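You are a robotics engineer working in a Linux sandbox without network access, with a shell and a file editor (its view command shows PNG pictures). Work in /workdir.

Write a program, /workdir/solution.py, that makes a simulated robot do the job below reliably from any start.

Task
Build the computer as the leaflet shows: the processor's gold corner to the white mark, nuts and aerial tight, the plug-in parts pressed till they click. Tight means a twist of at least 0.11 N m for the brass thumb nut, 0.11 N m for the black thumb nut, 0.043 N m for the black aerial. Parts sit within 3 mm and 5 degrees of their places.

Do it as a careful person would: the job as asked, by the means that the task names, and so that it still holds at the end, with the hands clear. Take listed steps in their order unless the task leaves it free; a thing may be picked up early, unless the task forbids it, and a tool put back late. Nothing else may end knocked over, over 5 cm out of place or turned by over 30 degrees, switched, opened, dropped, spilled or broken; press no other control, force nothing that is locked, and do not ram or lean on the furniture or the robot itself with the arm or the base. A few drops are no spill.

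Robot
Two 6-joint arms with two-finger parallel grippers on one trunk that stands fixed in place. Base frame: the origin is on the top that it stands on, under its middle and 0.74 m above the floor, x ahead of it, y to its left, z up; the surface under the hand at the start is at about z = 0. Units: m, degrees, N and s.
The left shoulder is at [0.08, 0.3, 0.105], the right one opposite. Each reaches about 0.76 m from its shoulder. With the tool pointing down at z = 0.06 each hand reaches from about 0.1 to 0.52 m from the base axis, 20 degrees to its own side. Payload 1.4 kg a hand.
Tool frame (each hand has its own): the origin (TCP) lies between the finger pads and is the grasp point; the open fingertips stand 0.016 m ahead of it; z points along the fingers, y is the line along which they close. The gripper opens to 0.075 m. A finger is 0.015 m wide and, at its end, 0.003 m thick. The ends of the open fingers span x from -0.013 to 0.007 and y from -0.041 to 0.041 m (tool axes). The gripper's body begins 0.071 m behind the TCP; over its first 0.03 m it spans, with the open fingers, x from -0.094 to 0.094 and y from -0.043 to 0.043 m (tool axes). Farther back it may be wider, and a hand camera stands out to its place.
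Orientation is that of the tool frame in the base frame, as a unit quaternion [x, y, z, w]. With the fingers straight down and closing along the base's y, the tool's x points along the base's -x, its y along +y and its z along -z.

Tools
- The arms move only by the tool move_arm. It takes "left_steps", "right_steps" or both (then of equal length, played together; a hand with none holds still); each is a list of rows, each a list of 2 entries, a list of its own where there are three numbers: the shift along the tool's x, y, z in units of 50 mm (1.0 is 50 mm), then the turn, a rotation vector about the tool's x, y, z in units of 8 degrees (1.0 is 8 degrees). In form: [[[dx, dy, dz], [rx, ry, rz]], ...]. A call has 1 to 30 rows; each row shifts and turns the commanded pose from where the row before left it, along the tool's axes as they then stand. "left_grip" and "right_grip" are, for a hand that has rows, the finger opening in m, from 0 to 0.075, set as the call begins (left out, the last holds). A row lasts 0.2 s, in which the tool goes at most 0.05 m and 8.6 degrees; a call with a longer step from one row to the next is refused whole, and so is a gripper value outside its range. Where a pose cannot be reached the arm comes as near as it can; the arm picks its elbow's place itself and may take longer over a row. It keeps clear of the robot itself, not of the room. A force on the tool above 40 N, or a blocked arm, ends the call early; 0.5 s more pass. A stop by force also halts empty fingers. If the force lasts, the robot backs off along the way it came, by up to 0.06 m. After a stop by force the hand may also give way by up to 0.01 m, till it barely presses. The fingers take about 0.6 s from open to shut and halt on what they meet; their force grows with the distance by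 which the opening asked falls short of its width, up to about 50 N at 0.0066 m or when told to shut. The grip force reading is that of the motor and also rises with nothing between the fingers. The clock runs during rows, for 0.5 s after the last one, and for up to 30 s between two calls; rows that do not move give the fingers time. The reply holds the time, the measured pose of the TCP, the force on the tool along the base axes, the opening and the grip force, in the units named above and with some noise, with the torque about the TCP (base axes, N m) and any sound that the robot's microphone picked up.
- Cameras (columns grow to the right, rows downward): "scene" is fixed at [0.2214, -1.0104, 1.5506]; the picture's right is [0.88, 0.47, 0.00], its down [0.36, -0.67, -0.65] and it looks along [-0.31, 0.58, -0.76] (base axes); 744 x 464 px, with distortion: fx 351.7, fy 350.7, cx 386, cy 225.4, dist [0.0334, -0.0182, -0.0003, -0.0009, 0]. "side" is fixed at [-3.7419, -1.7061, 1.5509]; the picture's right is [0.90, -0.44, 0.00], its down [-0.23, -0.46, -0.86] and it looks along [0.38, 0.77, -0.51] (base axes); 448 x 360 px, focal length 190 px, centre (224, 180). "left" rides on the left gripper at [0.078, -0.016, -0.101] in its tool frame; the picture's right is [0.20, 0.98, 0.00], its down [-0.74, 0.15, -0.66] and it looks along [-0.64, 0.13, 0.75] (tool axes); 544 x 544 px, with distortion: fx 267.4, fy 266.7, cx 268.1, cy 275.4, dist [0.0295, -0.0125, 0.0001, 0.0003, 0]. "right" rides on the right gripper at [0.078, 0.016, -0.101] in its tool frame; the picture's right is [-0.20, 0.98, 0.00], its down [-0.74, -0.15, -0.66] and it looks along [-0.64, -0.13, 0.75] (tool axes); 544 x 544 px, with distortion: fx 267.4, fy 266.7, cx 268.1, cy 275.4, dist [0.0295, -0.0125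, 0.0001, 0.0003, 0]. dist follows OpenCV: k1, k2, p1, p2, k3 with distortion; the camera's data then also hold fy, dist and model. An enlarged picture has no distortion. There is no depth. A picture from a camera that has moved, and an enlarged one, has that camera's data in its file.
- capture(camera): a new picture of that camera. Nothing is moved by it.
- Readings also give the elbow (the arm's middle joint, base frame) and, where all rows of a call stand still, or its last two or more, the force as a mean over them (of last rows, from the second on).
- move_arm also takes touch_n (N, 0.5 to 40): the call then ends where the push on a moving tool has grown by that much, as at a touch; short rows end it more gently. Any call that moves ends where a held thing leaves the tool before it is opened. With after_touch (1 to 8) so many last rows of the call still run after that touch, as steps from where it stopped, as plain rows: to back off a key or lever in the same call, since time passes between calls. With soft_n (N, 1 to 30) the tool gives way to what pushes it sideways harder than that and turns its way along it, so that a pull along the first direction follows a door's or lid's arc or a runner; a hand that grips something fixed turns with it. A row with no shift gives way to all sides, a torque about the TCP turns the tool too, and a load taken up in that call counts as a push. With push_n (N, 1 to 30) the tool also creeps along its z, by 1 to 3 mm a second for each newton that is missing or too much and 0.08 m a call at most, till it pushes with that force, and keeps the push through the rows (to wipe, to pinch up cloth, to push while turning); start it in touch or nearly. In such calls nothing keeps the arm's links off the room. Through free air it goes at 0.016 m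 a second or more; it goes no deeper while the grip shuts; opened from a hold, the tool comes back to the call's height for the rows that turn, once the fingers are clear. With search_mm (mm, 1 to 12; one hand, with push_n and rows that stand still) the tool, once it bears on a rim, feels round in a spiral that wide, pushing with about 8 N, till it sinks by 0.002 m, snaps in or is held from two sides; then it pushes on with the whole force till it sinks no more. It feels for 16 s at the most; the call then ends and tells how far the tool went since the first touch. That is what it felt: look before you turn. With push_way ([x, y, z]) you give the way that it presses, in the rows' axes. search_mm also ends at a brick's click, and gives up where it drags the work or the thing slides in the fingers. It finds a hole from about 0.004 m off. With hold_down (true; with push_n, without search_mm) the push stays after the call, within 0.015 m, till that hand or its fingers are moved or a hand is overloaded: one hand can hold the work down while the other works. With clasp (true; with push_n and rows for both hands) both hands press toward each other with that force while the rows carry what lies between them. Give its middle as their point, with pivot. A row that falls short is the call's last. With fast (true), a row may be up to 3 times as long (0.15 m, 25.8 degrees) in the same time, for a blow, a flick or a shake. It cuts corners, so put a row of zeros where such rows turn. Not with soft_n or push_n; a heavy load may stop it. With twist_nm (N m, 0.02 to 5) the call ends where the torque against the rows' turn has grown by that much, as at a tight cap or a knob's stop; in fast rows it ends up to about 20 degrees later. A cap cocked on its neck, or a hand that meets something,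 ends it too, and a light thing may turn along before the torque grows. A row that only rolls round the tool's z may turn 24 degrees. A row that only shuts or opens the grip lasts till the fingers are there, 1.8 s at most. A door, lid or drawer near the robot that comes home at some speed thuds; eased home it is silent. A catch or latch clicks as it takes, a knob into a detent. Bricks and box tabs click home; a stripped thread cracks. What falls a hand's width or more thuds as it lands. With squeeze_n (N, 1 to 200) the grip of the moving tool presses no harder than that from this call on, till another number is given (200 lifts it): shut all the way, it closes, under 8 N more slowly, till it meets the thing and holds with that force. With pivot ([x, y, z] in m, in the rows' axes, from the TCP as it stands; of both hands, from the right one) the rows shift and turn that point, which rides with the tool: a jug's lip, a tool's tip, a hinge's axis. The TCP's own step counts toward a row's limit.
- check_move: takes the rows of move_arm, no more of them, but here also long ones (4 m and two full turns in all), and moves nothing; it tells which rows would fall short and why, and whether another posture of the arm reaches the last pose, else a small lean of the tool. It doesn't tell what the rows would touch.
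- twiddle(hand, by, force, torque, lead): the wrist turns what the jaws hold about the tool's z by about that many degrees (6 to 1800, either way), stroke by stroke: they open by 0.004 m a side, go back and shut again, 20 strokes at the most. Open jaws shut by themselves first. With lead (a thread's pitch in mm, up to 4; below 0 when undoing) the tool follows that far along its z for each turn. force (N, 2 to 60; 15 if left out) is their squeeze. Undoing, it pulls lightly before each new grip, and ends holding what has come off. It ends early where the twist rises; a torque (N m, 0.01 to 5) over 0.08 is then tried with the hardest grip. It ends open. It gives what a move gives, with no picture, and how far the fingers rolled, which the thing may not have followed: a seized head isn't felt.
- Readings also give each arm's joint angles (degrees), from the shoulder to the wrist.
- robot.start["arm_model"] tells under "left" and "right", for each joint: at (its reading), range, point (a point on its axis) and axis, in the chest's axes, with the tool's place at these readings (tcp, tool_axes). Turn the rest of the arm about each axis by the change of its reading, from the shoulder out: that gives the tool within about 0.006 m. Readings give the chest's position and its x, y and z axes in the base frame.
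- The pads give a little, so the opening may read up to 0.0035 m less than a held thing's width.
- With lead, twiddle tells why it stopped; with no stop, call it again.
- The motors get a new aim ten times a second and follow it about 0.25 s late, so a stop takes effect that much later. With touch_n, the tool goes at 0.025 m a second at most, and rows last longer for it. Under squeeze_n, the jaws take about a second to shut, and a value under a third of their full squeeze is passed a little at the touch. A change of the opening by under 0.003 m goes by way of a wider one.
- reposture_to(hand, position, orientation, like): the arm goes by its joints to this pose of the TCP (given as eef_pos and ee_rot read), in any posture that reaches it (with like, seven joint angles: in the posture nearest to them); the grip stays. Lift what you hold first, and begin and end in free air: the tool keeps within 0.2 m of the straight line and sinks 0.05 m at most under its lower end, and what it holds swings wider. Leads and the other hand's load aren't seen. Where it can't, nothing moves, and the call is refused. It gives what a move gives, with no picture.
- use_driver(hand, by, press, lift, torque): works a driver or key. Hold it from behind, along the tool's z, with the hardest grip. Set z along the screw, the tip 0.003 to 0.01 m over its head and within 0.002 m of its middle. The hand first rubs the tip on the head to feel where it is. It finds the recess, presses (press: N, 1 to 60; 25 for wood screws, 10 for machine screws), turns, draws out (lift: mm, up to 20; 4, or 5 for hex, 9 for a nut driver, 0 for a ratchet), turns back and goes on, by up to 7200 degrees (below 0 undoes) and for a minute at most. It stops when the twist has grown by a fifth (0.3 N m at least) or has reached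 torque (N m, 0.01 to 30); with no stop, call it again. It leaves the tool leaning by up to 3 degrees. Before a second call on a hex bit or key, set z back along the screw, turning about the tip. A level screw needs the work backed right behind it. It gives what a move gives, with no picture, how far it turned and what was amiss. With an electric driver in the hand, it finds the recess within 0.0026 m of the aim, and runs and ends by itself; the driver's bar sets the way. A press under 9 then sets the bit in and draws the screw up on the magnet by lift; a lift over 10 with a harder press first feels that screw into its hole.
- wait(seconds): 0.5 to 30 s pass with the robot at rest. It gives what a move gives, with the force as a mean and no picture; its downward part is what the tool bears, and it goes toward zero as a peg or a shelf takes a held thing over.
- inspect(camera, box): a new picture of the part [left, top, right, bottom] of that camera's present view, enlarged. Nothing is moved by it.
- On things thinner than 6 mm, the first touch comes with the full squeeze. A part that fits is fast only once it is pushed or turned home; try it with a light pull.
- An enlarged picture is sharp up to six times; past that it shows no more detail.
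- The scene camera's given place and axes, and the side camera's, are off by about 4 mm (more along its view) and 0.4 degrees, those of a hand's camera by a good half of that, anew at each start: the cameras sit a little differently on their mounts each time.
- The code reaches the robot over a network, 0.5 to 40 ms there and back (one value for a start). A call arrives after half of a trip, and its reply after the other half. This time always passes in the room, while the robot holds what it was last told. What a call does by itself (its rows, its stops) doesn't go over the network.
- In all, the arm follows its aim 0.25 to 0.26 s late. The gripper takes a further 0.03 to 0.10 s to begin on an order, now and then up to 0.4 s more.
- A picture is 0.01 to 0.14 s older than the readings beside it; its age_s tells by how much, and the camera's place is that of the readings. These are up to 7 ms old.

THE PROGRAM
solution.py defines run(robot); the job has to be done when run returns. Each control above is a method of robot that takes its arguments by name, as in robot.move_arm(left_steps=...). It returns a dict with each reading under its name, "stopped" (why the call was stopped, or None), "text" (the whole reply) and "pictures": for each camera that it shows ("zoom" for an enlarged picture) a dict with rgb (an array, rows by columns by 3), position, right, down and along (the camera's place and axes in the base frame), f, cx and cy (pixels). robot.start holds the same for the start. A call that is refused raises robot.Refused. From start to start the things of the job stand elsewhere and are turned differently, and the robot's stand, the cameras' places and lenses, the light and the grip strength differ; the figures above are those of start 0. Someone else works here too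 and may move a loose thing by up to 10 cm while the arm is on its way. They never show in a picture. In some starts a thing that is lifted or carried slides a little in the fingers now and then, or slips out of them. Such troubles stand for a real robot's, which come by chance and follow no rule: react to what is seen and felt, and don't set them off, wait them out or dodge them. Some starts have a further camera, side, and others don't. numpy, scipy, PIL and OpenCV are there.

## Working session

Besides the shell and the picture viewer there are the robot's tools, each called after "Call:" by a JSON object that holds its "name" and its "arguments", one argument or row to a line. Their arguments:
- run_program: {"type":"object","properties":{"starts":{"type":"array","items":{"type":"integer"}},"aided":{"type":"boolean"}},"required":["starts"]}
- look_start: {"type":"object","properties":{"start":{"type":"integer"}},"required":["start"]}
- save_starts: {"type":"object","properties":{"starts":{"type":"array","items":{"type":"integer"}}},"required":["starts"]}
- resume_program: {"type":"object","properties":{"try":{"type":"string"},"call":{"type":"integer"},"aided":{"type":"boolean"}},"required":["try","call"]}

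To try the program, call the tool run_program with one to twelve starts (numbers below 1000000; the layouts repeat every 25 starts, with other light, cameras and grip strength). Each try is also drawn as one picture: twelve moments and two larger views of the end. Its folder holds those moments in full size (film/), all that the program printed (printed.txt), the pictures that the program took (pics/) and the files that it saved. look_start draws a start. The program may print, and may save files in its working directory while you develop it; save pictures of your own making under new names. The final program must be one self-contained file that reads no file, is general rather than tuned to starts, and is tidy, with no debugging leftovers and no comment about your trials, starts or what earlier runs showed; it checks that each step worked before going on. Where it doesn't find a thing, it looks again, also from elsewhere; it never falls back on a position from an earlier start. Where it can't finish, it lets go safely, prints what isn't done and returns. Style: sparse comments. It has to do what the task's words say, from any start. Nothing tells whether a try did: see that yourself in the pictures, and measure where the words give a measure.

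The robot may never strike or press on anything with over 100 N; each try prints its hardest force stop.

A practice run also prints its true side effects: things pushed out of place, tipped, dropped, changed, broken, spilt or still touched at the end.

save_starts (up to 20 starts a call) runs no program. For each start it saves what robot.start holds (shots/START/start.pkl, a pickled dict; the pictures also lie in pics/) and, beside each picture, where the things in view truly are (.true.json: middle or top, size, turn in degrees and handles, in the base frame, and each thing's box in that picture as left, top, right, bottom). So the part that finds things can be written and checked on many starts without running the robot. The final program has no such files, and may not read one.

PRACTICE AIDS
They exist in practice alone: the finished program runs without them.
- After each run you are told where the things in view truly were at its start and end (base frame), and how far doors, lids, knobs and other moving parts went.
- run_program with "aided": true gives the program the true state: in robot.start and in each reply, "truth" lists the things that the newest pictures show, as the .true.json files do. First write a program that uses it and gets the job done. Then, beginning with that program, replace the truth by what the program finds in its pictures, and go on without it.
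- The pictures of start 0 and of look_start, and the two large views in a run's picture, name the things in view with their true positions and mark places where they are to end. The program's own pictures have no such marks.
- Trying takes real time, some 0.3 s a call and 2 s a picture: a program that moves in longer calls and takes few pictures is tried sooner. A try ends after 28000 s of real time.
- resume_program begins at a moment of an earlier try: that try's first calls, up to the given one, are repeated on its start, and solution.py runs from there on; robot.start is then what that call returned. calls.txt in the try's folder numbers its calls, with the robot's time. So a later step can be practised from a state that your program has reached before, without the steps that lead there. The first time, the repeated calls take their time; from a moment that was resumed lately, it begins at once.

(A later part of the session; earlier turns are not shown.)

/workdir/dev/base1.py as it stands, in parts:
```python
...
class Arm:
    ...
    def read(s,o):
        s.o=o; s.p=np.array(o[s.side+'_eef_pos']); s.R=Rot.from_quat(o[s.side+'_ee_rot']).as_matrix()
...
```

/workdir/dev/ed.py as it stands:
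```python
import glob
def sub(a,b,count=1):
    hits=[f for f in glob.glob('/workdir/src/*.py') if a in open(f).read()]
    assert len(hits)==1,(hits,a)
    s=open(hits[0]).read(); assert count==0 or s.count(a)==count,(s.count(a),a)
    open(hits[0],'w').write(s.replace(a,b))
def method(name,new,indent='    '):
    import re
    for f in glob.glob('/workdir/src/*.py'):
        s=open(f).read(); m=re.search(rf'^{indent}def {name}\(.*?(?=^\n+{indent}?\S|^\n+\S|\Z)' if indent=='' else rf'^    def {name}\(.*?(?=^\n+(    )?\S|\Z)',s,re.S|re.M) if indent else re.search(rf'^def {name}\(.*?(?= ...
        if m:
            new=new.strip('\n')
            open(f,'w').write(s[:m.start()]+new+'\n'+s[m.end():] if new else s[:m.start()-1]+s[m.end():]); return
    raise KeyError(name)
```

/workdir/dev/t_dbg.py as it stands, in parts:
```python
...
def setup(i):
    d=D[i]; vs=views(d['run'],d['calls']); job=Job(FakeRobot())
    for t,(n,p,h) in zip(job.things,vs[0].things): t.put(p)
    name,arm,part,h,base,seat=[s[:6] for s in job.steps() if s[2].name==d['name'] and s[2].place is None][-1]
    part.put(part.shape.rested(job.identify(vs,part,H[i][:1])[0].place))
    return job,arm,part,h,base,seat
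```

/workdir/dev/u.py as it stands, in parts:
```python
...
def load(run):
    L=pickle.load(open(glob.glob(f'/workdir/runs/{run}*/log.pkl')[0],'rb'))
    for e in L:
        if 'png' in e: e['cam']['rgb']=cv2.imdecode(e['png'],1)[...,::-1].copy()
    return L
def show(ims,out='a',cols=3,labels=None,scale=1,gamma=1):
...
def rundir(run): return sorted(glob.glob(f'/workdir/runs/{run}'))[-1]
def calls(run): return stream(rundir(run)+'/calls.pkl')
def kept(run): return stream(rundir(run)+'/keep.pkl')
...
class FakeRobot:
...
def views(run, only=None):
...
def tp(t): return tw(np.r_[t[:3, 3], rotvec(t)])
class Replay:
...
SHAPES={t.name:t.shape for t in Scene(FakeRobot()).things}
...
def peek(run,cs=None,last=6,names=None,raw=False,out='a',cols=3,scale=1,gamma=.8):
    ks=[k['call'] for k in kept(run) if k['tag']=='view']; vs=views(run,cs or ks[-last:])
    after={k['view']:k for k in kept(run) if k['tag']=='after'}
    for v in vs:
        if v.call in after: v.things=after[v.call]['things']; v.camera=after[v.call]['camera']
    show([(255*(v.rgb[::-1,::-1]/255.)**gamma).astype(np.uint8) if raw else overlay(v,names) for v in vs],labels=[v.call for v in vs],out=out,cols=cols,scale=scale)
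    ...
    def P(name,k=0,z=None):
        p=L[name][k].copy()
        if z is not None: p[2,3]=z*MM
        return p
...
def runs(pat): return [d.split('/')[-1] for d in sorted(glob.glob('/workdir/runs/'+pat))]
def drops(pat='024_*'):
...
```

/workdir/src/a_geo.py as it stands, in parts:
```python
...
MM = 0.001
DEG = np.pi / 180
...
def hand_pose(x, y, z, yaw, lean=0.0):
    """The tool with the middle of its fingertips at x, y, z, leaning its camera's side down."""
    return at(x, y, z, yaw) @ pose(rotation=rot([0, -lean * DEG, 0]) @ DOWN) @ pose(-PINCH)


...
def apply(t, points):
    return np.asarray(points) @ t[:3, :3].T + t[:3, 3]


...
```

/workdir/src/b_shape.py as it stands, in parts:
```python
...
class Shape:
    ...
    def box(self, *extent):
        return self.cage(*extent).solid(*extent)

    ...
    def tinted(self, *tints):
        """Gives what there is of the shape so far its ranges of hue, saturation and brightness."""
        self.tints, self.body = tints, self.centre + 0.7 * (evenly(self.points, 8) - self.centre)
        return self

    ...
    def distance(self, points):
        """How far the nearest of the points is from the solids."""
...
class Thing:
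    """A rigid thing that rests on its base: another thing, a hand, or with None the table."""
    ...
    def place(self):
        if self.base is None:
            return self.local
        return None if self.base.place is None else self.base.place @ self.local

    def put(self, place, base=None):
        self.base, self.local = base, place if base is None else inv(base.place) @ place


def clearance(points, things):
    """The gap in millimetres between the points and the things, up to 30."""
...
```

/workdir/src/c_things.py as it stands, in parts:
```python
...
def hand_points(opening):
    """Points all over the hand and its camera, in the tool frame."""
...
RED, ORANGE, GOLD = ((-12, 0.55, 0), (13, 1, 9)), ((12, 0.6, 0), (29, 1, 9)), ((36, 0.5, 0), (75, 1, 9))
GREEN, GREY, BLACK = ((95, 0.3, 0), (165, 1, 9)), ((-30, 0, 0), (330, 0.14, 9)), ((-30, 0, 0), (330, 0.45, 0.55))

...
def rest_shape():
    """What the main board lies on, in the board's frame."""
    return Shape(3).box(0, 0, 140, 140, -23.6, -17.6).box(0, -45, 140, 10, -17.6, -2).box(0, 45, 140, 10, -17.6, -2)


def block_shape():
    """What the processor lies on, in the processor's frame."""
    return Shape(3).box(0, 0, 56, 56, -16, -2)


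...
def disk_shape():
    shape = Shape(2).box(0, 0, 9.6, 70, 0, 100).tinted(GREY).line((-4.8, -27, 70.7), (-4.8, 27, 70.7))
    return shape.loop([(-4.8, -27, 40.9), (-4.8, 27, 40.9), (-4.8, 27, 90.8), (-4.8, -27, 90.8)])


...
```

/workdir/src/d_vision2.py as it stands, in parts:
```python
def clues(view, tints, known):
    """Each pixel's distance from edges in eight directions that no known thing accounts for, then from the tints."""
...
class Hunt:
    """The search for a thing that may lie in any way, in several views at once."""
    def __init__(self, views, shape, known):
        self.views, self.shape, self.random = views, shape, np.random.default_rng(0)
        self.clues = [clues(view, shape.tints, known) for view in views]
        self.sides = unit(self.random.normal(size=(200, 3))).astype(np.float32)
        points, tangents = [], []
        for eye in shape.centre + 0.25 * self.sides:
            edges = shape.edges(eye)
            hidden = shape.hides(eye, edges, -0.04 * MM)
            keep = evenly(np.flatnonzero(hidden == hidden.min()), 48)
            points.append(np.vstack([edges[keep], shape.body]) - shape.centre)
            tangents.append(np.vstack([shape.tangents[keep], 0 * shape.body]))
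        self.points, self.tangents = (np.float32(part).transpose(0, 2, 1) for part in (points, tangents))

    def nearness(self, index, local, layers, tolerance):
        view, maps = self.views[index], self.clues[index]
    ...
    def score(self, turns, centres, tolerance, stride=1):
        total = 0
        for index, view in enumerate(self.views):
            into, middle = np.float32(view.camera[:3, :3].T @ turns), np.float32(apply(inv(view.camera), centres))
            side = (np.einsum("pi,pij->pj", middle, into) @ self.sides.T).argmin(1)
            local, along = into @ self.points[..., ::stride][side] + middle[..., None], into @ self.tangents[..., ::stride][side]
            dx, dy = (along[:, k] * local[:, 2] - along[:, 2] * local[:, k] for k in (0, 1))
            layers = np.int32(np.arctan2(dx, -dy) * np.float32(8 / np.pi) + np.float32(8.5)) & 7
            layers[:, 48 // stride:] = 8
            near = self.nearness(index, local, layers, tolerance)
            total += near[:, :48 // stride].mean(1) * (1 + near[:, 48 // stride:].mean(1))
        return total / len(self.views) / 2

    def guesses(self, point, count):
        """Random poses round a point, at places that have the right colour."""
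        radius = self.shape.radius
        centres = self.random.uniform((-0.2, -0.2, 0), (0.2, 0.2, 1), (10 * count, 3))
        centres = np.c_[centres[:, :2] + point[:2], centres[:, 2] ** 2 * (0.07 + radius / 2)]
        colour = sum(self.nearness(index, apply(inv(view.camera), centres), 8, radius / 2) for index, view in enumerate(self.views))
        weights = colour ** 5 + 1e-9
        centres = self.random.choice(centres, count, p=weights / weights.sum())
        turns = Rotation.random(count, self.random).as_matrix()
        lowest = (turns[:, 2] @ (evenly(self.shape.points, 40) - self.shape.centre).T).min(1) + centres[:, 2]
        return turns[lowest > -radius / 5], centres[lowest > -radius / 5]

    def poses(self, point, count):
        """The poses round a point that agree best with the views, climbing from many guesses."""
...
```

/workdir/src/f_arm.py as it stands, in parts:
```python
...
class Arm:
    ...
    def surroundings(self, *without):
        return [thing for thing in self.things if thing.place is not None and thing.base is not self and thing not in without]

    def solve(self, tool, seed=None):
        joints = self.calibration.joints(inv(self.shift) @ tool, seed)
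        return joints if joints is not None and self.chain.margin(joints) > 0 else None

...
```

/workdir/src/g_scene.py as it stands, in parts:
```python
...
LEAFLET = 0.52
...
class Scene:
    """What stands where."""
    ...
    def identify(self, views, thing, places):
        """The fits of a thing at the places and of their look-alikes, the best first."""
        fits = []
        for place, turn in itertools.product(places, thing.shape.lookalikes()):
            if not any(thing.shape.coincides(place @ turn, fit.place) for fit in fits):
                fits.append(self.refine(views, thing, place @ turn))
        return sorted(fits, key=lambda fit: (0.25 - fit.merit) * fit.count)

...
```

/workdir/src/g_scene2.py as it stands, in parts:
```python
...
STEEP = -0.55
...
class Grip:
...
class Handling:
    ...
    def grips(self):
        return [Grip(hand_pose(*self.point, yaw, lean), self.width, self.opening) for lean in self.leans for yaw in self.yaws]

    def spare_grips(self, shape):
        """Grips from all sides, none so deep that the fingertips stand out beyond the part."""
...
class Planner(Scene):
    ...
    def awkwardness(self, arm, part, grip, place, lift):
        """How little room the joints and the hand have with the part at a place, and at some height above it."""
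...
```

```bash
cd /workdir && cat py; tail -25 runs/025_start1/log.txt | cut -c1-220; cat dev/t_dbg.py; grep -n "find\|examine\|DROP\|RETRY\|FAILED\|choose" runs/025_start4/log.txt | cut -c1-200 | tail -22
```

```text
#!/bin/bash
# run stdin with dev utils loaded
cd /workdir/dev; (echo "from u import *"; cat) > /workdir/dev/_tmp$$.py; python /workdir/dev/_tmp$$.py "$@"; rm /workdir/dev/_tmp$$.py
  File "solution.py", line 1966, in run
    job.perform(*step)
    ~~~~~~~~~~~^^^^^^^
  File "solution.py", line 2055, in perform2
    try: perform(arm, part, *a)
         ~~~~~~~^^^^^^^^^^^^^^^
  File "solution.py", line 1945, in perform
    return (self.screw if handling.turns else self.mount)(arm, part, handling, *where)
           ~~~~~~~~~~~~~~~~~~~~~~~~~~~~~~~~~~~~~~~~~~~~~~^^^^^^^^^^^^^^^^^^^^^^^^^^^^^
  File "solution.py", line 1718, in mount
    goal = self.pick(arm, part, handling, base.place @ seat)
  File "solution.py", line 1619, in pick
    (self.find_stand if missing is self.stand else self.find)(arm, missing)
    ~~~~~~~~~~~~~~~~~~~~~~~~~~~~~~~~~~~~~~~~~~~~~~~~~~~~~~~~~^^^^^^^^^^^^^^
  File "solution.py", line 1343, in find
    fits = self.identify(views, thing, Hunt(views, thing.shape, arm.surroundings(self.fixture)).poses(point, 6))
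                                       ~~~~^^^^^^^^^^^^^^^^^^^^^^^^^^^^^^^^^^^^^^^^^^^^^^^^^^^^
  File "solution.py", line 718, in __init__
    keep = evenly(np.flatnonzero(~shape.hides(eye, edges, -0.04 * MM)), 48)
  File "solution.py", line 87, in evenly
    return items[((np.arange(count) + 0.5) * len(items) / count).astype(int)]
           ~~~~~^^^^^^^^^^^^^^^^^^^^^^^^^^^^^^^^^^^^^^^^^^^^^^^^^^^^^^^^^^^^^
IndexError: index 0 is out of bounds for axis 0 with size 0

[105] ===== end 154.4
from u import *
import u,sys,time
FakeRobot.check_move=lambda s,**k:{'text':''}
D=pickle.load(open("/workdir/tmp/drops.pkl","rb")); H=dict(pickle.load(open(f'/workdir/tmp/hunt0.pkl','rb'))+pickle.load(open(f'/workdir/tmp/hunt1.pkl','rb')))
def setup(i):
    d=D[i]; vs=views(d['run'],d['calls']); job=Job(FakeRobot())
    for t,(n,p,h) in zip(job.things,vs[0].things): t.put(p)
    name,arm,part,h,base,seat=[s[:6] for s in job.steps() if s[2].name==d['name'] and s[2].place is None][-1]
    part.put(part.shape.rested(job.identify(vs,part,H[i][:1])[0].place))
    return job,arm,part,h,base,seat
64:[159] DROP power supply (276.24 -41.33 83.1 -0.12 -0.11 31.36)
65:[160] RETRY the power supply was let fall
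66:[175] find power supply 0.74 1405 (230.66 -3.68 10.59 -1.54 -12.48 9.35)
67:[187] examine power supply 0.67 1574 (230.81 -2.85 12.6 -0.46 -12.05 9.2)
68:[188] choose power supply (0.7 0.8) (0 0 34 0 0 0) (61 15 102 56 99 53) 12 2
104:[229] choose disk (0.8 0.6) (0 0 70 0 -20 0) (-4 14 98 48 89 1) 6 2
117:[247] DROP disk (359.94 -142.14 102.53 -0.03 0.83 -0.44)
118:[248] RETRY the disk was let fall
119:[263] find disk 0.47 1304 (538.3 -124.88 35.45 -44.45 102.96 95.85)
120:[275] examine disk 0.42 1269 (575.91 -24.82 -7.38 67.54 -37.17 30.8)
121:[275] find disk
122:[287] find disk 0.73 912 (570.04 -51.46 44.92 28.4 -104.27 110.63)
123:[299] examine disk 0.67 988 (571.4 -154.26 52.34 -28.52 -107.78 -106.45)
124:[299] RETRY there is no way to grip the disk
125:[302] RETRY there is no way to grip the disk
126:[305] FAILED there is no way to grip the disk
129:[306] choose aerial (1.2 1.3) (0 0 72 0 -38 0) (-15 -19 133 30 73 -20) 25 2
141:[322] DROP aerial (442.82 -178.68 124.81 -0.58 -0.68 38.52)
143:[323] RETRY the aerial was let fall
145:[338] find aerial 0.79 706 (443.65 -180.21 -2.67 -0.42 -0.11 -2.45)
146:[350] examine aerial 0.79 704 (443.06 -180.42 1.07 -0.29 0.58 177.55)
147:[351] choose aerial (1.2 1.3) (0 0 72 0 -38 0) (12 6 114 25 72 -21) 25 2
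```

```bash
cd /workdir && ./py <<'E'
ks=[k['call'] for k in kept('025_start4') if k['tag']=='view' and 248<k['call']<=263]
print(ks)
peek('025_start4',ks,raw=True,cols=2)
E
```

```text
[254, 257, 260, 263]
```

View /workdir/tmp/a.png

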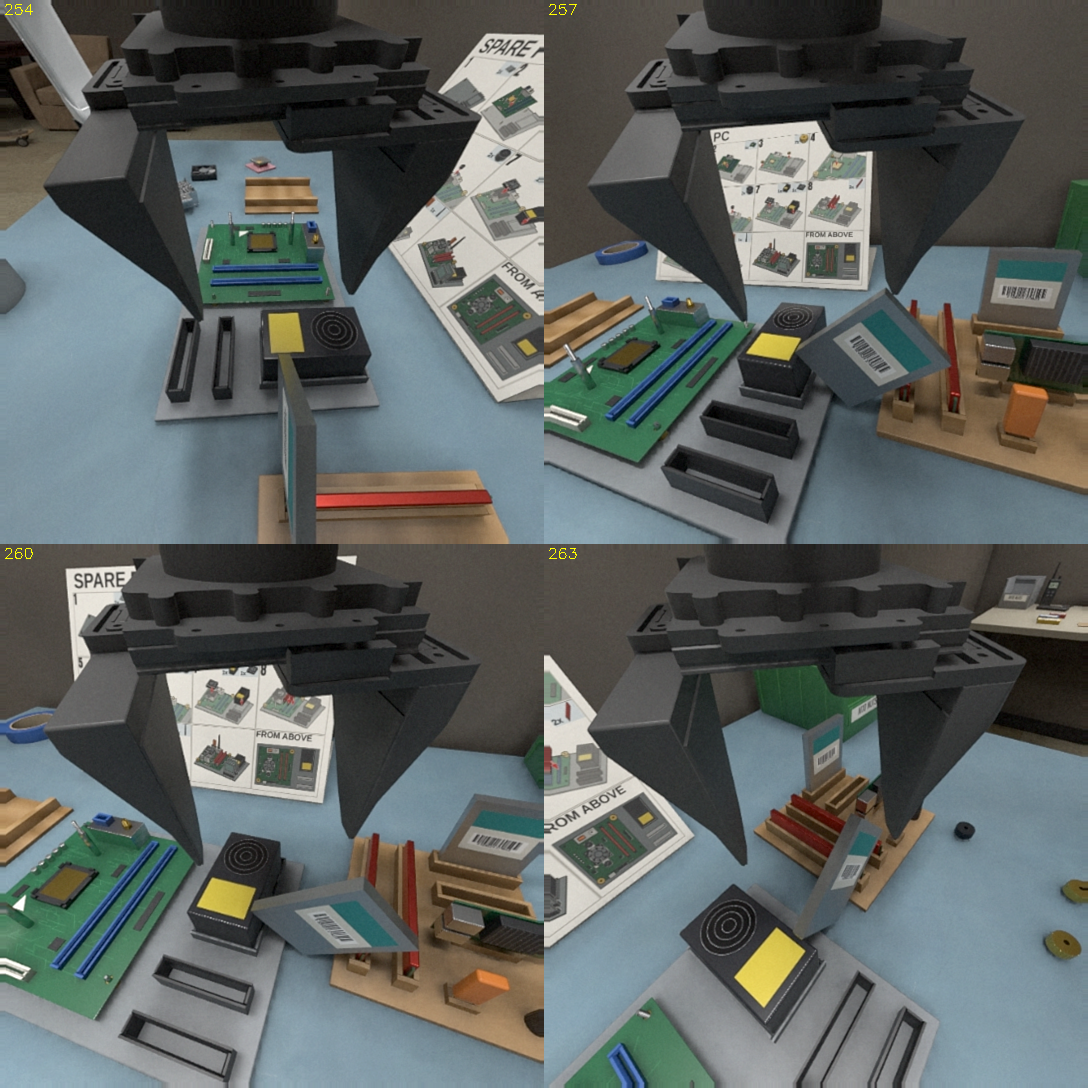

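```bash
cd /workdir && cat dev/t_hunt.py | head -40; ./py <<'E'
vs=views('025_start4',[254,257,260,263])
for v,px in ((vs[1],(544-310,544-385)),(vs[1],(544-360,544-335)),(vs[2],(544-300,544-375)),(vs[2],(544-380,544-390))):
    c=cv2.cvtColor(v.image/np.median(v.image.max(2)[v.clear>0]),cv2.COLOR_RGB2HSV); print(c[px[1],px[0]])
show([np.uint8(255*(clues(v,SHAPES['disk'].tints,[])[8]==0))[::-1,::-1] for v in vs],cols=4,scale=.6)
E
```

```text
from u import *
import sys,time
D=pickle.load(open("/workdir/tmp/drops.pkl","rb")); k,n=map(int,sys.argv[1:3]); out=[]
for i,d in list(enumerate(D))[k::n]:
    vs=views(d['run'],d['calls']); S=SHAPES[d['name']]
    known=[Thing(n,SHAPES[n],local=p) for n,p,h in vs[0].things if p is not None and n in SHAPES and n!='robot']
    t=time.time(); H=Hunt(vs,S,known); P=H.poses(d['p'],8); t=time.time()-t
    e=[np.linalg.norm(apply(p,S.centre)-d['centre'])*1000 for p in P]
    sc=H.score(np.array([p[:3,:3] for p in P]),np.array([apply(p,S.centre) for p in P]),.03*S.radius+.0007)
    print(i,d['run'][9:],d['name'],d['tilt'],'|',np.round(e[:4]),np.round([np.arccos(p[2,2].clip(-1,1))/DEG for p in P[:4]]),sc[:4].round(2),round(t),flush=True)
    out.append((i,P))
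    pickle.dump(out,open(f'/workdir/tmp/hunt{k}.pkl','wb'))
[207.989   0.243   0.583]
[183.757   0.658   0.69 ]
[203.524   0.228   0.666]
[181.237   0.652   0.695]
```

View /workdir/tmp/a.png

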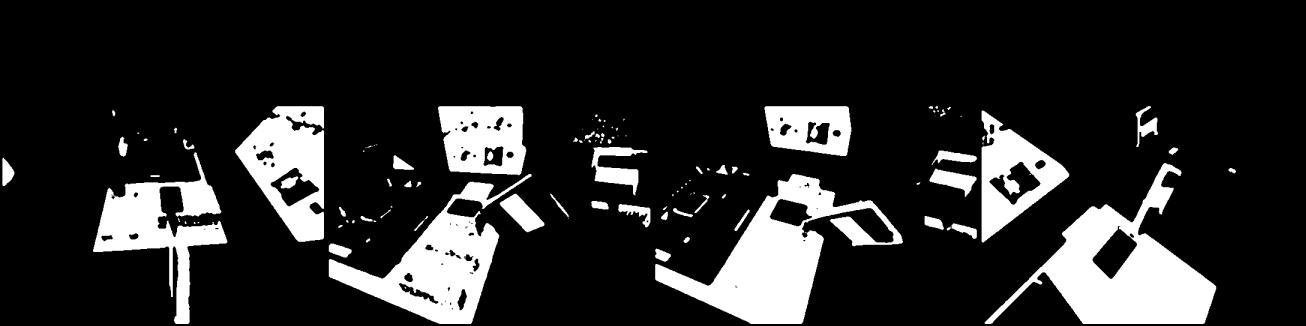

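```bash
cd /workdir && ./py <<'E'
import re
D=pickle.load(open("/workdir/tmp/drops.pkl","rb")); D=[d for d in D if not d['run'].startswith('025')]; print(len(D))
for r in runs('025_*'):
    C=calls(r); L=open(rundir(r)+'/log.txt').read(); ks=[k['call'] for k in kept(r) if k['tag']=='view']
    for m in re.finditer(r'\[(\d+)\] DROP (.*?) \((.*?)\)',L):
        c=int(m[1]); name=m[2]; dv=[k for k in ks if k>c][:4]; p=np.array(m[3].split()[:3],float)
        ts={(tuple(t['centre'])):t for k in dv for t in C[k][3].get('truth') or [] if all(w in t['name'] for w in name.split())}
        t=min(ts.values(),key=lambda t:np.linalg.norm(np.array(t['centre'][:2])*1000-p[:2])-t['tilt']*3,default=None)
        D.append(dict(run=r,name=name,p=p*MM,calls=dv,centre=np.array(t['centre']),tilt=t['tilt'],yaw=t['yaw']))
        print(len(D)-1,r,name,(np.array(t['centre'])*1000).round(),t['tilt'],t['yaw'])
pickle.dump(D,open("/workdir/tmp/drops.pkl","wb"))
E
cat dev/t_ident.py
```

```text
66
66 025_start0 main board [419. 243.  50.] 0 -89.0
67 025_start1 main board [412. 206.  51.] 3 -89.0
68 025_start10 main board [398. 144.  54.] 2 -86.0
69 025_start11 main board [376. 100.  50.] 9 -93.0
70 025_start2 processor [421. 183.   2.] 0 -58.0
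71 025_start2 heat sink [291. 168.  28.] 18 59.0
72 025_start2 fan [267. 364.   8.] 0 -97.0
73 025_start2 power supply [ 277. -117.   55.] 0 -44.0
74 025_start3 main board [388. 121.  49.] 8 -83.0
75 025_start4 power supply [224.  -3.  33.] 13 -82.0
76 025_start4 disk [ 361. -182.   64.] 49 -92.0
77 025_start4 aerial [ 442. -179.   50.] 0 -67.0
78 025_start5 main board [416. 171.  53.] 2 -89.0
79 025_start6 main board [370. 102.  48.] 7 -92.0
80 025_start7 main board [369. 105.  47.] 7 -89.0
81 025_start8 power supply [170. -96.  23.] 0 -23.0
82 025_start8 network card [ 360. -339.   30.] 57 -97.0
83 025_start8 boot stick [474. -47.   8.] 77 88.0
84 025_start9 main board [388. 158.  53.] 2 -86.0
from u import *
import sys,time
D=pickle.load(open("/workdir/tmp/drops.pkl","rb")); k=int(sys.argv[1])
sc=Scene(FakeRobot())
for i,P in pickle.load(open(f'/workdir/tmp/hunt{k}.pkl','rb')):
    if len(sys.argv)>2 and str(i) not in sys.argv[2:]: continue
    d=D[i]; vs=views(d['run'],d['calls']); S=SHAPES[d['name']]
    sc.things[:]=[Thing(n,SHAPES[n],local=p) for n,p,h in vs[0].things if p is not None and n in SHAPES and n!='robot']
    th=Thing(d['name'],S); t=time.time()
    R=sc.identify(vs,th,P[:4]); 
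    f=lambda r:f"{np.linalg.norm(apply(r.place,S.centre)-d['centre'])*1000:.0f}mm {np.arccos(r.place[2,2].clip(-1,1))/DEG:.0f}deg m{r.merit:.2f} n{r.count}"
    ok=lambda r:np.linalg.norm(apply(r.place,S.centre)-d['centre'])<.012 and abs(np.arccos(r.place[2,2].clip(-1,1))/DEG-d['tilt'])<8
    other=next((r for r in R if ok(r)!=ok(R[0])),None)
    print(i,d['name'][:7],d['tilt'],'OK' if ok(R[0]) else 'BAD',f(R[0]),'|',other and f(other),round(time.time()-t),flush=True)
```

```bash
cd /workdir && python - <<'E'
import sys; sys.path.insert(0,'/workdir/dev')
from ed import *
sub('''        weights = colour ** 5 + 1e-9
''','''        weights = colour ** 5 * (centres[:, 0] < LEAFLET + 0.02) + 1e-9
''')
sub('''        return total / len(self.views) / 2
''','''        return total / len(self.views) / 2 * (centres[:, 0] < LEAFLET + 0.02)
''')
sub('''box(0, 0, 9.6, 70, 0, 100).tinted(GREY)''','''box(0, 0, 9.6, 70, 0, 100).tinted(GREY, SLATE, TEAL)''')
sub('''GREEN, GREY, BLACK =''','''SLATE, TEAL = ((-30, 0, 0), (330, 0.3, 0.8)), ((170, 0.5, 0), (195, 1, 9))
GREEN, GREY, BLACK =''')
E
cat > dev/t_find.py <<'E'
from u import *
import sys,time
D=pickle.load(open("/workdir/tmp/drops.pkl","rb")); k=int(sys.argv[1])
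sc=Scene(FakeRobot()); sel=[(i,d) for i,d in enumerate(D) if str(i) in sys.argv[2:] or any(w in d['name'] for w in sys.argv[2:])]
for i,d in sel[k::2]:
    vs=views(d['run'],d['calls']); S=SHAPES[d['name']]
    sc.things[:]=[Thing(n,SHAPES[n],local=p) for n,p,h in vs[0].things if p is not None and n in SHAPES and n!='robot']
    th=Thing(d['name'],S); t=time.time(); P=Hunt(vs,S,sc.things).poses(d['p'],6); t1=time.time()
    R=sc.identify(vs,th,P); pickle.dump([r.place for r in R],open(f'/workdir/tmp/found{i}.pkl','wb'))
    f=lambda r:f"{np.linalg.norm(apply(r.place,S.centre)-d['centre'])*1000:.0f}mm {np.arccos(r.place[2,2].clip(-1,1))/DEG:.0f}deg m{r.merit:.2f} n{r.count}"
    ok=lambda r:np.linalg.norm(apply(r.place,S.centre)-d['centre'])<.012 and abs(np.arccos(r.place[2,2].clip(-1,1))/DEG-d['tilt'])<8
    other=next((r for r in R if ok(r)!=ok(R[0])),None)
    print(i,d['name'][:7],d['tilt'],'OK' if ok(R[0]) else 'BAD',f(R[0]),'|',other and f(other),round(t1-t),round(time.time()-t1),flush=True)
E
cd dev; export OMP_NUM_THREADS=1 OPENBLAS_NUM_THREADS=1; (python t_find.py 0 disk board & python t_find.py 1 disk board; wait)
```

```text
1 disk 66 OK 1mm 66deg m0.79 n1384 | 1mm 114deg m0.76 n1124 8 2
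7 disk 90 OK 1mm 90deg m0.91 n1302 | 114mm 136deg m0.53 n1244 8 9
20 disk 38 OK 2mm 39deg m0.86 n1262 | 2mm 142deg m0.83 n866 8 2
13 disk 0 OK 1mm 0deg m0.83 n1334 | 1mm 180deg m0.79 n941 9 9
25 disk 29 OK 2mm 29deg m0.86 n1333 | 2mm 151deg m0.79 n819 10 3
46 disk 90 OK 2mm 89deg m0.69 n934 | 266mm 97deg m0.38 n1042 9 9
52 disk 116 OK 1mm 116deg m0.73 n1338 | 1mm 64deg m0.56 n1390 10 7
60 disk 19 OK 2mm 19deg m0.83 n1483 | 2mm 161deg m0.62 n1483 10 7
67 main bo 3 BAD 112mm 134deg m0.43 n235 | None 8 20
66 main bo 0 BAD 49mm 149deg m0.39 n262 | None 10 24
69 main bo 9 BAD 71mm 168deg m0.73 n256 | None 6 12
68 main bo 2 BAD 117mm 148deg m0.32 n339 | None 7 16
76 disk 49 OK 1mm 49deg m0.78 n1523 | 2mm 131deg m0.77 n997 7 8
74 main bo 8 OK 3mm 8deg m0.73 n4168 | 54mm 170deg m0.83 n240 8 21
79 main bo 7 OK 4mm 8deg m0.72 n4197 | 67mm 157deg m0.71 n232 9 18
78 main bo 2 BAD 124mm 150deg m0.56 n160 | None 7 21
84 main bo 2 BAD 122mm 142deg m0.32 n324 | None 10 15
80 main bo 7 BAD 98mm 146deg m0.76 n245 | None 6 15
```

```bash
cd /workdir && python - <<'E'
import sys; sys.path.insert(0,'/workdir/dev')
from ed import *
sub('''        points, tangents = [], []
''','''        points, tangents, counts = [], [], []
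''')
sub('''            tangents.append(np.vstack([shape.tangents[keep], 0 * shape.body]))
''','''            tangents.append(np.vstack([shape.tangents[keep], 0 * shape.body]))
            counts.append(np.sum(~hidden))
        self.worth = np.minimum(3 * np.array(counts) / max(counts), 1)
''')
sub('''total += near[:, :48''','''total += self.worth[side] * near[:, :48''')
E
cd dev; export OMP_NUM_THREADS=1 OPENBLAS_NUM_THREADS=1; (python t_find.py 0 board & python t_find.py 1 board; wait)
```

```text
66 main bo 0 OK 6mm 0deg m0.68 n4332 | 9mm 180deg m0.67 n51 8 4
67 main bo 3 OK 4mm 3deg m0.68 n4245 | 4mm 176deg m0.56 n47 9 4
68 main bo 2 OK 2mm 3deg m0.70 n4191 | 4mm 177deg m0.75 n59 8 5
69 main bo 9 OK 2mm 8deg m0.71 n4248 | 5mm 169deg m0.44 n230 8 6
74 main bo 8 OK 3mm 9deg m0.73 n4168 | 10mm 170deg m0.59 n211 7 4
78 main bo 2 OK 3mm 2deg m0.67 n4361 | 5mm 176deg m0.68 n67 8 5
79 main bo 7 OK 4mm 8deg m0.72 n4197 | 9mm 171deg m0.78 n79 10 5
80 main bo 7 OK 5mm 7deg m0.70 n4144 | 7mm 170deg m0.37 n91 10 6
84 main bo 2 OK 2mm 3deg m0.71 n4185 | 3mm 176deg m0.72 n60 8 4
```

```bash
cd /workdir/dev; export OMP_NUM_THREADS=1 OPENBLAS_NUM_THREADS=1; (python t_find.py 0 e i n > ../tmp/f0.txt & python t_find.py 1 e i n > ../tmp/f1.txt; wait); cat ../tmp/f?.txt | wc -l; cat ../tmp/f?.txt | grep BAD; cat t_plan.py
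```

```text
85
22 brass n 90 BAD 205mm 173deg m0.64 n292 | None 8 11
34 memory  0 BAD 6mm 15deg m0.72 n727 | None 8 1
47 aerial 99 BAD 32mm 49deg m0.46 n604 | None 10 4
57 black n 53 BAD 2mm 7deg m0.57 n473 | None 10 13
63 black n 90 BAD 6mm 40deg m0.61 n457 | None 7 7
from u import *
import u,sys,time
FakeRobot.check_move=lambda s,**k:{'text':''}
N=[]; u.note=lambda *a:N.append(a)
D=pickle.load(open("/workdir/tmp/drops.pkl","rb")); k=int(sys.argv[1])
for i,P in pickle.load(open(f'/workdir/tmp/hunt{k}.pkl','rb')):
    if len(sys.argv)>2 and str(i) not in sys.argv[2:] or i in (47,57,63,22,7,46,34,61) or D[i]['tilt']<5: continue
    d=D[i]; vs=views(d['run'],d['calls']); job=Job(FakeRobot())
    for t,(n,p,h) in zip(job.things,vs[0].things): t.put(p)
    name,arm,part,h,base,seat=[s[:6] for s in job.steps() if s[2].name==d['name'] and s[2].place is None][-1]
    part.put(part.shape.rested(job.identify(vs,part,P[:1])[0].place)); t=time.time(); out=[]
    if h.turns: h=dataclasses.replace(h,leans=h.leans[3:4])
    for _ in range(6):
        try: grip,start,end=job.plan(arm,part,h,base.place@seat)
        except Trouble: out.append('NONE'); break
        T=start@grip.tool; up=lambda p:'xyz'[np.abs(p[2,:3]).argmax()].upper() if p[2,np.abs(p[2,:3]).argmax()]>0 else 'xyz'[np.abs(p[2,:3]).argmax()]
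        out.append(f"[{N[-1][2].sum():.0f}/{N[-1][2][0]:.0f} n{N[-1][-2]}] {up(start)} w{grip.width:g} t{np.arccos(-.99999*T[2,2])/DEG:.0f}"+('' if end.final else f">{np.arccos(-.99999*(end.place@grip.tool)[2,2])/DEG:.0f} {'well' if end.base else ''}"))
        if end.final: break
        part.put(end.place,end.base)
    print(i,d['name'][:7],d['tilt'],' '.join(out),round(time.time()-t),'s',flush=True)
```

```bash
cd /workdir; grep -H "slipped\|left the tool" runs/0{1[3-9],2[0-5]}_*/log.txt | cut -c1-170; echo; grep -c "" /dev/null; for d in runs/0{20,22,25}_*; do python - "$d" <<'E'
import sys,re
st=''
for l in open(sys.argv[1]+'/log.txt'):
    if '=====' in l: st=l.split('===== ')[1].strip()
    if 'SLID' in l: print(sys.argv[1][5:],st,l.strip()[-70:])
E
done
```

```text
runs/020_start2/log.txt:[327] >> move_arm 482.9 stopped in row 9 (right hand): the held thing left the tool; the commanded pose is now the measured one stopped in row 9 (
runs/020_start2/log.txt:[507] >> move_arm 759.9 stopped in row 8 (right hand): the held thing left the tool; the commanded pose is now the measured one stopped in row 8 (
runs/020_start2/log.txt:[531] >> move_arm 805.1 stopped in row 11 (right hand): the held thing left the tool; the commanded pose is now the measured one stopped in row 11
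runs/020_start2/log.txt:[603] >> move_arm 918.3 stopped in row 9 (right hand): the held thing left the tool; the commanded pose is now the measured one stopped in row 9 (
runs/020_start33/log.txt:[325] >> move_arm 372.8 stopped in row 7 (right hand): the held thing left the tool; the commanded pose is now the measured one stopped in row 7 
runs/020_start33/log.txt:[326] RETRY the power supply slipped out of the fingers
runs/020_start38/log.txt:[89] >> move_arm 130.9 stopped in row 9 (left hand): the held thing left the tool; the commanded pose is now the measured one stopped in row 9 (l
runs/020_start38/log.txt:[90] RETRY the main board slipped out of the fingers
runs/020_start6/log.txt:[589] >> move_arm 791.5 stopped in row 22 (right hand): the held thing left the tool; the commanded pose is now the measured one stopped in row 22
runs/020_start6/log.txt:[590] RETRY the power supply slipped out of the fingers
runs/022_start11/log.txt:[89] >> move_arm 132.7 stopped in row 8 (left hand): the held thing left the tool; the commanded pose is now the measured one stopped in row 8 (l
runs/022_start11/log.txt:[90] RETRY the main board slipped out of the fingers
runs/022_start2/log.txt:[238] >> move_arm 363.7 stopped in row 11 (right hand): the held thing left the tool; the commanded pose is now the measured one stopped in row 11
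runs/022_start26/log.txt:[637] >> move_arm 1017.6 stopped in row 8 (right hand): the held thing left the tool; the commanded pose is now the measured one stops so far: 1,
runs/022_start26/log.txt:[650] >> move_arm 1037.1 stopped in row 7 (right hand): the held thing left the tool; the commanded pose is now the measured one stops so far: 1,
runs/022_start31/log.txt:[606] >> move_arm 978.6 stopped in row 9 (right hand): the held thing left the tool; the commanded pose is now the measured one stopped in row 9 
runs/022_start34/log.txt:[537] >> move_arm 820.1 stopped in row 9 (right hand): the held thing left the tool; the commanded pose is now the measured one stopped in row 9 
runs/022_start34/log.txt:[579] RETRY the black nut slipped out of the fingers
runs/022_start34/log.txt:[580] >> move_arm 874.1 stopped in row 1 (right hand): the held thing left the tool; the commanded pose is now the measured one stopped in row 1 
runs/022_start38/log.txt:[275] >> move_arm 380.5 stopped in row 10 (right hand): the held thing left the tool; the commanded pose is now the measured one stopped in row 1
runs/022_start38/log.txt:[278] >> move_arm 387.3 stopped in row 11 (right hand): the held thing left the tool; the commanded pose is now the measured one stopped in row 1
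runs/022_start38/log.txt:[596] >> move_arm 867.6 stopped in row 10 (right hand): the held thing left the tool; the commanded pose is now the measured one stopped in row 1
runs/022_start40/log.txt:[262] >> move_arm 384.1 stopped in row 13 (right hand): the held thing left the tool; the commanded pose is now the measured one stopped in row 1
runs/022_start40/log.txt:[1126] >> move_arm 1506.9 stopped in row 11 (right hand): the held thing left the tool; the commanded pose is now the measured one stopped in row
runs/022_start40/log.txt:[1178] >> move_arm 1569.7 stopped in row 7 (right hand): the held thing left the tool; the commanded pose is now the measured one stopped in row 
runs/022_start42/log.txt:[618] >> move_arm 885.4 stopped in row 10 (right hand): the held thing left the tool; the commanded pose is now the measured one stopped in row 1
runs/022_start44/log.txt:[265] >> move_arm 466.8 stopped in row 9 (right hand): the held thing left the tool; the commanded pose is now the measured one stopped in row 9 
runs/022_start44/log.txt:[604] >> move_arm 983.4 stopped in row 8 (right hand): the held thing left the tool; the commanded pose is now the measured one stopped in row 8 
runs/022_start48/log.txt:[197] >> move_arm 317.2 stopped in row 12 (right hand): the held thing left the tool; the commanded pose is now the measured one stopped in row 1

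0
020_start2 processor 159.7 [132] SLID
020_start26 processor 156.1 [395] SLID
020_start38 processor 180.6 [156] SLID
020_start6 power supply 765.3 [613] SLID
020_start7 processor 306.2 [274] SLID
022_start26 boot stick 1421.6 [1024] SLID
022_start38 second disk 1320.2 [975] SLID
022_start42 second memory stick 1317.4 [991] SLID
025_start8 power supply 155.1 1 -0.55 0.72 -0.01 -0.09 0.28) 0.82 (1 0.15 6.78 0.03 -2.36 0.18) SLID
025_start8 power supply 155.1 42 -0.46 1.1 0.02 0.05 0.13) 0.84 (0.99 0.15 6.8 0.02 -2.34 0.17) SLID
```

```bash
cd /workdir/dev; python - <<'E'
s=open('t_plan.py').read()
s=s.replace("for i,P in pickle.load(open(f'/workdir/tmp/hunt{k}.pkl','rb')):","for i in [i for i,d in enumerate(D) if len(sys.argv)<3 or str(i) in sys.argv[2:] or any(w in d['name'] for w in sys.argv[2:])][k::2]:\n    P=pickle.load(open(f'/workdir/tmp/found{i}.pkl','rb'))")
s=s.replace("if len(sys.argv)>2 and str(i) not in sys.argv[2:] or i in (47,57,63,22,7,46,34,61) or D[i]['tilt']<5: continue","if i in (47,57,63,22): continue")
s=s.replace("job.identify(vs,part,P[:1])[0].place","P[0]")
s=s.replace("for t,(n,p,h) in zip(job.things,vs[0].things): t.put(p)","job.things+=[Thing('support',(rest_shape() if p[2,3]>.02 else block_shape())) for n,p,h in vs[0].things[len(job.things):]]\n    for t,(n,p,h) in zip(job.things,vs[0].things): t.put(p)")
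open('t_plan.py','w').write(s)
s=open('t_dbg.py').read()
s=s.replace("; H=dict(pickle.load(open(f'/workdir/tmp/hunt0.pkl','rb'))+pickle.load(open(f'/workdir/tmp/hunt1.pkl','rb')))","").replace("job.identify(vs,part,H[i][:1])[0].place","pickle.load(open(f'/workdir/tmp/found{i}.pkl','rb'))[0]")
s=s.replace("for t,(n,p,h) in zip(job.things,vs[0].things): t.put(p)","job.things+=[Thing('support',(rest_shape() if p[2,3]>.02 else block_shape())) for n,p,h in vs[0].things[len(job.things):]]\n    for t,(n,p,h) in zip(job.things,vs[0].things): t.put(p)")
open('t_dbg.py','w').write(s)
E
export OMP_NUM_THREADS=1 OPENBLAS_NUM_THREADS=1; (python t_plan.py 0 board power disk card & python t_plan.py 1 board power disk card; wait)
```

```text
1 disk 66 [18/1 n19] Y w9.6 t18>48 well [2/1 n6] Z w70 t20 4 s
8 network 125 NONE 2 s
7 disk 90 [39/2 n342] x w70 t1>0  [26/2 n183] x w70 t42>48  [1/1 n6] Z w70 t20 7 s
14 network 128 NONE 1 s
13 disk 0 [1/1 n6] Z w70 t20 1 s
25 disk 29 [17/2 n86] Z w70 t19>48 well [2/1 n6] Z w70 t20 3 s
20 disk 38 [25/1 n173] Z w70 t24>15  [1/1 n6] Z w70 t20 3 s
39 network 90 [91/3 n440] X w62 t3>48  [68/2 n224] y w14.5 t48>42 well [2/2 n7] Z w9.7 t10 7 s
32 network 91 [54/1 n42] X w62 t7>0  [41/2 n28] X w62 t42>48  [19/2 n9] y w9.7 t48>42 well [2/2 n7] Z w9.7 t10 8 s
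52 disk 116 [38/2 n82] Y w9.6 t11>15  [17/2 n17] Y w9.6 t42>48 well [2/1 n6] Z w70 t20 4 s
46 disk 90 [42/17 n96] y w9.6 t42>48  [1/1 n6] Z w70 t20 3 s
60 disk 19 [4/4 n6] Z w70 t27 1 s
66 main bo 0 [2/1 n2] Z w23.7 t0 2 s
61 network 87 [41/3 n34] X w62 t28>48  [19/1 n13] y w9.7 t42>48 well [2/2 n7] Z w9.7 t10 4 s
68 main bo 2 [2/1 n2] Z w23.7 t3 2 s
67 main bo 3 [2/1 n2] Z w23.7 t3 2 s
73 power s 0 [1/1 n12] Z w54.5 t7 1 s
69 main bo 9 [31/30 n2] Z w23.7 t8 2 s
75 power s 13 [2/1 n11] Z w54.5 t13 1 s
74 main bo 8 [3/2 n2] Z w23.7 t9 2 s
78 main bo 2 [2/1 n2] Z w23.7 t2 2 s
80 main bo 7 [3/2 n2] Z w23.7 t7 2 s
76 disk 49 [17/1 n62] Y w9.6 t19>30 well [2/1 n6] Z w70 t20 3 s
82 network 57 NONE 2 s
79 main bo 7 [3/2 n2] Z w23.7 t8 2 s
81 power s 0 [1/0 n12] Z w54.5 t8 2 s
84 main bo 2 [2/1 n2] Z w23.7 t3 2 s
```

```bash
cd /workdir; ./py <<'E'
from t_dbg import *
for i in (8,14,82,69):
    job,arm,part,h,base,seat=setup(i); print(i,tp(part.place),part.place[2,:3].round(2))
    from collections import Counter
    c=Counter()
    for g in h.grips()+h.spare_grips(part.shape):
        tool=part.place@g.tool
        if tool[2,2]>STEEP: continue
        c[(g.width,round(abs(tool[2,1]),2),arm.solve(tool) is not None,round(clearance(apply(tool,hand_points(g.opening*MM)),arm.surroundings(part))))]+=1
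    print(c)
E
```

```text
8 [ 315.53 -132.13   36.42   77.69  104.21  -41.7 ] [-0.83 -0.01 -0.56]
Counter({(62, np.float64(0.56), False, 8): 2, (62, np.float64(0.56), True, 5): 2, (9.7, np.float64(0.83), False, -1): 1, (9.7, np.float64(0.83), True, -1): 1, (14.5, np.float64(0.83), False, -3): 1, (14.5, np.float64(0.83), False, -4): 1, (62, np.float64(0.56), False, -15): 1, (62, np.float64(0.56), False, -11): 1, (62, np.float64(0.56), False, 1): 1, (62, np.float64(0.56), False, 4): 1, (62, np.float64(0.56), False, 6): 1, (62, np.float64(0.56), False, 9): 1, (62, np.float64(0.56), False, 10): 1, (62, np.float64(0.56), False, 3): 1, (62, np.float64(0.56), True, 7): 1, (62, np.float64(0.56), True, 9): 1, (62, np.float64(0.56), True, -5): 1, (62, np.float64(0.56), True, -18): 1})
14 [ 353.25 -256.2    56.81   95.65 -103.91   58.61] [ 0.76 -0.21 -0.61]
Counter({(9.7, np.float64(0.76), False, -3): 6, (62, np.float64(0.61), False, -2): 4, (62, np.float64(0.61), False, -5): 4, (14.5, np.float64(0.76), False, -4): 3, (14.5, np.float64(0.76), False, -3): 3, (62, np.float64(0.61), False, -3): 3, (62, np.float64(0.61), True, -3): 3, (9.7, np.float64(0.76), True, -3): 2, (14.5, np.float64(0.76), True, -3): 2, (9.7, np.float64(0.76), False, -5): 1, (9.7, np.float64(0.76), False, -4): 1, (14.5, np.float64(0.76), False, 2): 1, (14.5, np.float64(0.76), False, 0): 1, (62, np.float64(0.61), False, -4): 1, (62, np.float64(0.61), True, -2): 1})
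82 [ 389.42 -342.8    19.04   -1.7   -57.03   -6.88] [0.84 0.03 0.54]
Counter({(62, np.float64(0.54), False, -5): 13, (62, np.float64(0.54), False, -4): 3})
69 [376.97 104.86  23.2    8.4   -0.5   -2.86] [0.01 0.15 0.99]
Counter({(23.7, np.float64(0.01), True, 17): 2, (23.7, np.float64(0.01), False, 8): 2, (23.7, np.float64(0.01), False, 19): 1, (23.7, np.float64(0.01), False, 1): 1, (23.7, np.float64(0.01), True, 18): 1, (23.7, np.float64(0.01), False, 16): 1, (23.7, np.float64(0.01), False, 17): 1})
```

```bash
cd /workdir; ./py <<'E'
from t_dbg import *
N=[]; u.note=lambda *a:N.append(a)
for i in (66,69,74,79):
    job,arm,part,h,base,seat=setup(i)
    for lean in (-16,-8,0,8,16):
        g=Grip(hand_pose(*h.point,-90,lean),h.width,h.opening); q=arm.solve(part.place@g.tool)
        print(i,lean,round(job.awkwardness(arm,part,g,part.place,26),1),round(job.awkwardness(arm,part,g,base.place@seat,23),1),None if q is None else (q/DEG).round(),round(part.shape.distance(apply(g.tool,hand_points(g.opening*MM)))/MM,1))
E
```

```text
66 -16 2.2 inf [ 17.  48.  59.  78. 105. -71.] 5.1
66 -8 1.4 inf [ 15.  45.  62.  76.  97. -74.] 5.1
66 0 1.2 1.2 [ 12.  42.  65.  73.  90. -77.] 5.1
66 8 1.1 0.8 [  9.  40.  67.  72.  82. -80.] 4.9
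66 16 1.2 0.8 [  5.  39.  69.  71.  74. -83.] 0.8
69 -16 inf inf None 5.1
69 -8 inf inf None 5.1
69 0 29.5 1.1 [ 34.  50.  54.  81.  97. -59.] 5.1
69 8 1.2 0.8 [ 31.  44.  61.  75.  90. -61.] 4.9
69 16 0.9 0.8 [ 29.  40.  68.  69.  83. -64.] 0.8
74 -16 4.5 inf [ 33.  49.  56.  80. 107. -48.] 5.1
74 -8 2.1 inf [ 31.  42.  66.  71. 101. -51.] 5.1
74 0 1.9 1.1 [ 29.  36.  74.  64.  94. -54.] 5.1
74 8 1.8 0.7 [ 26.  31.  81.  57.  87. -57.] 4.9
74 16 1.9 0.8 [ 23.  27.  87.  51.  80. -59.] 0.8
79 -16 2.9 inf [ 38.  48.  59.  78. 106. -53.] 5.1
79 -8 1.9 inf [ 35.  41.  67.  70. 100. -57.] 5.1
79 0 1.7 1.2 [ 33.  36.  74.  64.  93. -60.] 5.1
79 8 1.7 0.8 [ 30.  32.  80.  59.  86. -62.] 4.9
79 16 1.8 0.8 [ 27.  28.  85.  54.  78. -65.] 0.8
```

```bash
cd /workdir; ./py <<'E'
import re
for r in runs('022_*')+runs('023_*')+runs('024_*')+runs('025_*'):
    C=calls(r); L=open(rundir(r)+'/log.txt').read(); out=[]
    ms=list(re.finditer(r'\[(\d+)\] found (.*?) (None|[\d.]+) (None|\(.*?\))',L))
    if not ms: print(r,'no survey'); continue
    T={(t['name'],tuple(np.round(t['centre'],3))) for c in C[:int(ms[0][1])+1] for t in c[3].get('truth') or [] if 'centre' in t}
    for m in ms:
        if m[3]=='None': out.append(m[2]+' NONE'); continue
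        if 'stand' in m[2]: continue
        p=np.array(m[4][1:-1].split()[:2],float)
        e=min([np.linalg.norm(np.array(c[:2])*1000-p) for n,c in T if all(w in n for w in m[2].split())],default=999)
        if e>7 or float(m[3])<.5: out.append(f'{m[2]} m{m[3]} e{e:.0f} at {p.round()}')
    if out: print(r,out)
E
```

```text
022_start40 ['processor m0.73 e8 at [426. 462.]']
022_start42 ['heat sink m0.59 e9 at [262. 239.]', 'fan m0.73 e8 at [256. 354.]', 'processor m0.72 e11 at [394. 437.]']
022_start46 ['processor m0.72 e10 at [464. 458.]']
023_start1 no survey
023_start10 no survey
023_start12 no survey
023_start14 no survey
023_start16 no survey
023_start4 no survey
023_start5 no survey
023_start8 no survey
024_start18 ['fan m0.74 e7 at [210. 334.]', 'processor m0.59 e9 at [330. 464.]']
024_start21 ['main board m0.71 e8 at [435. 266.]', 'heat sink m0.65 e7 at [185. 223.]', 'fan m0.67 e8 at [195. 380.]', 'processor m0.75 e11 at [465. 458.]']
025_start0 ['processor m0.7 e9 at [299. 468.]']
025_start2 ['processor m0.7 e7 at [449. 440.]']
025_start3 ['processor m0.57 e8 at [377. 468.]']
025_start7 ['processor m0.78 e9 at [438. 429.]']
```

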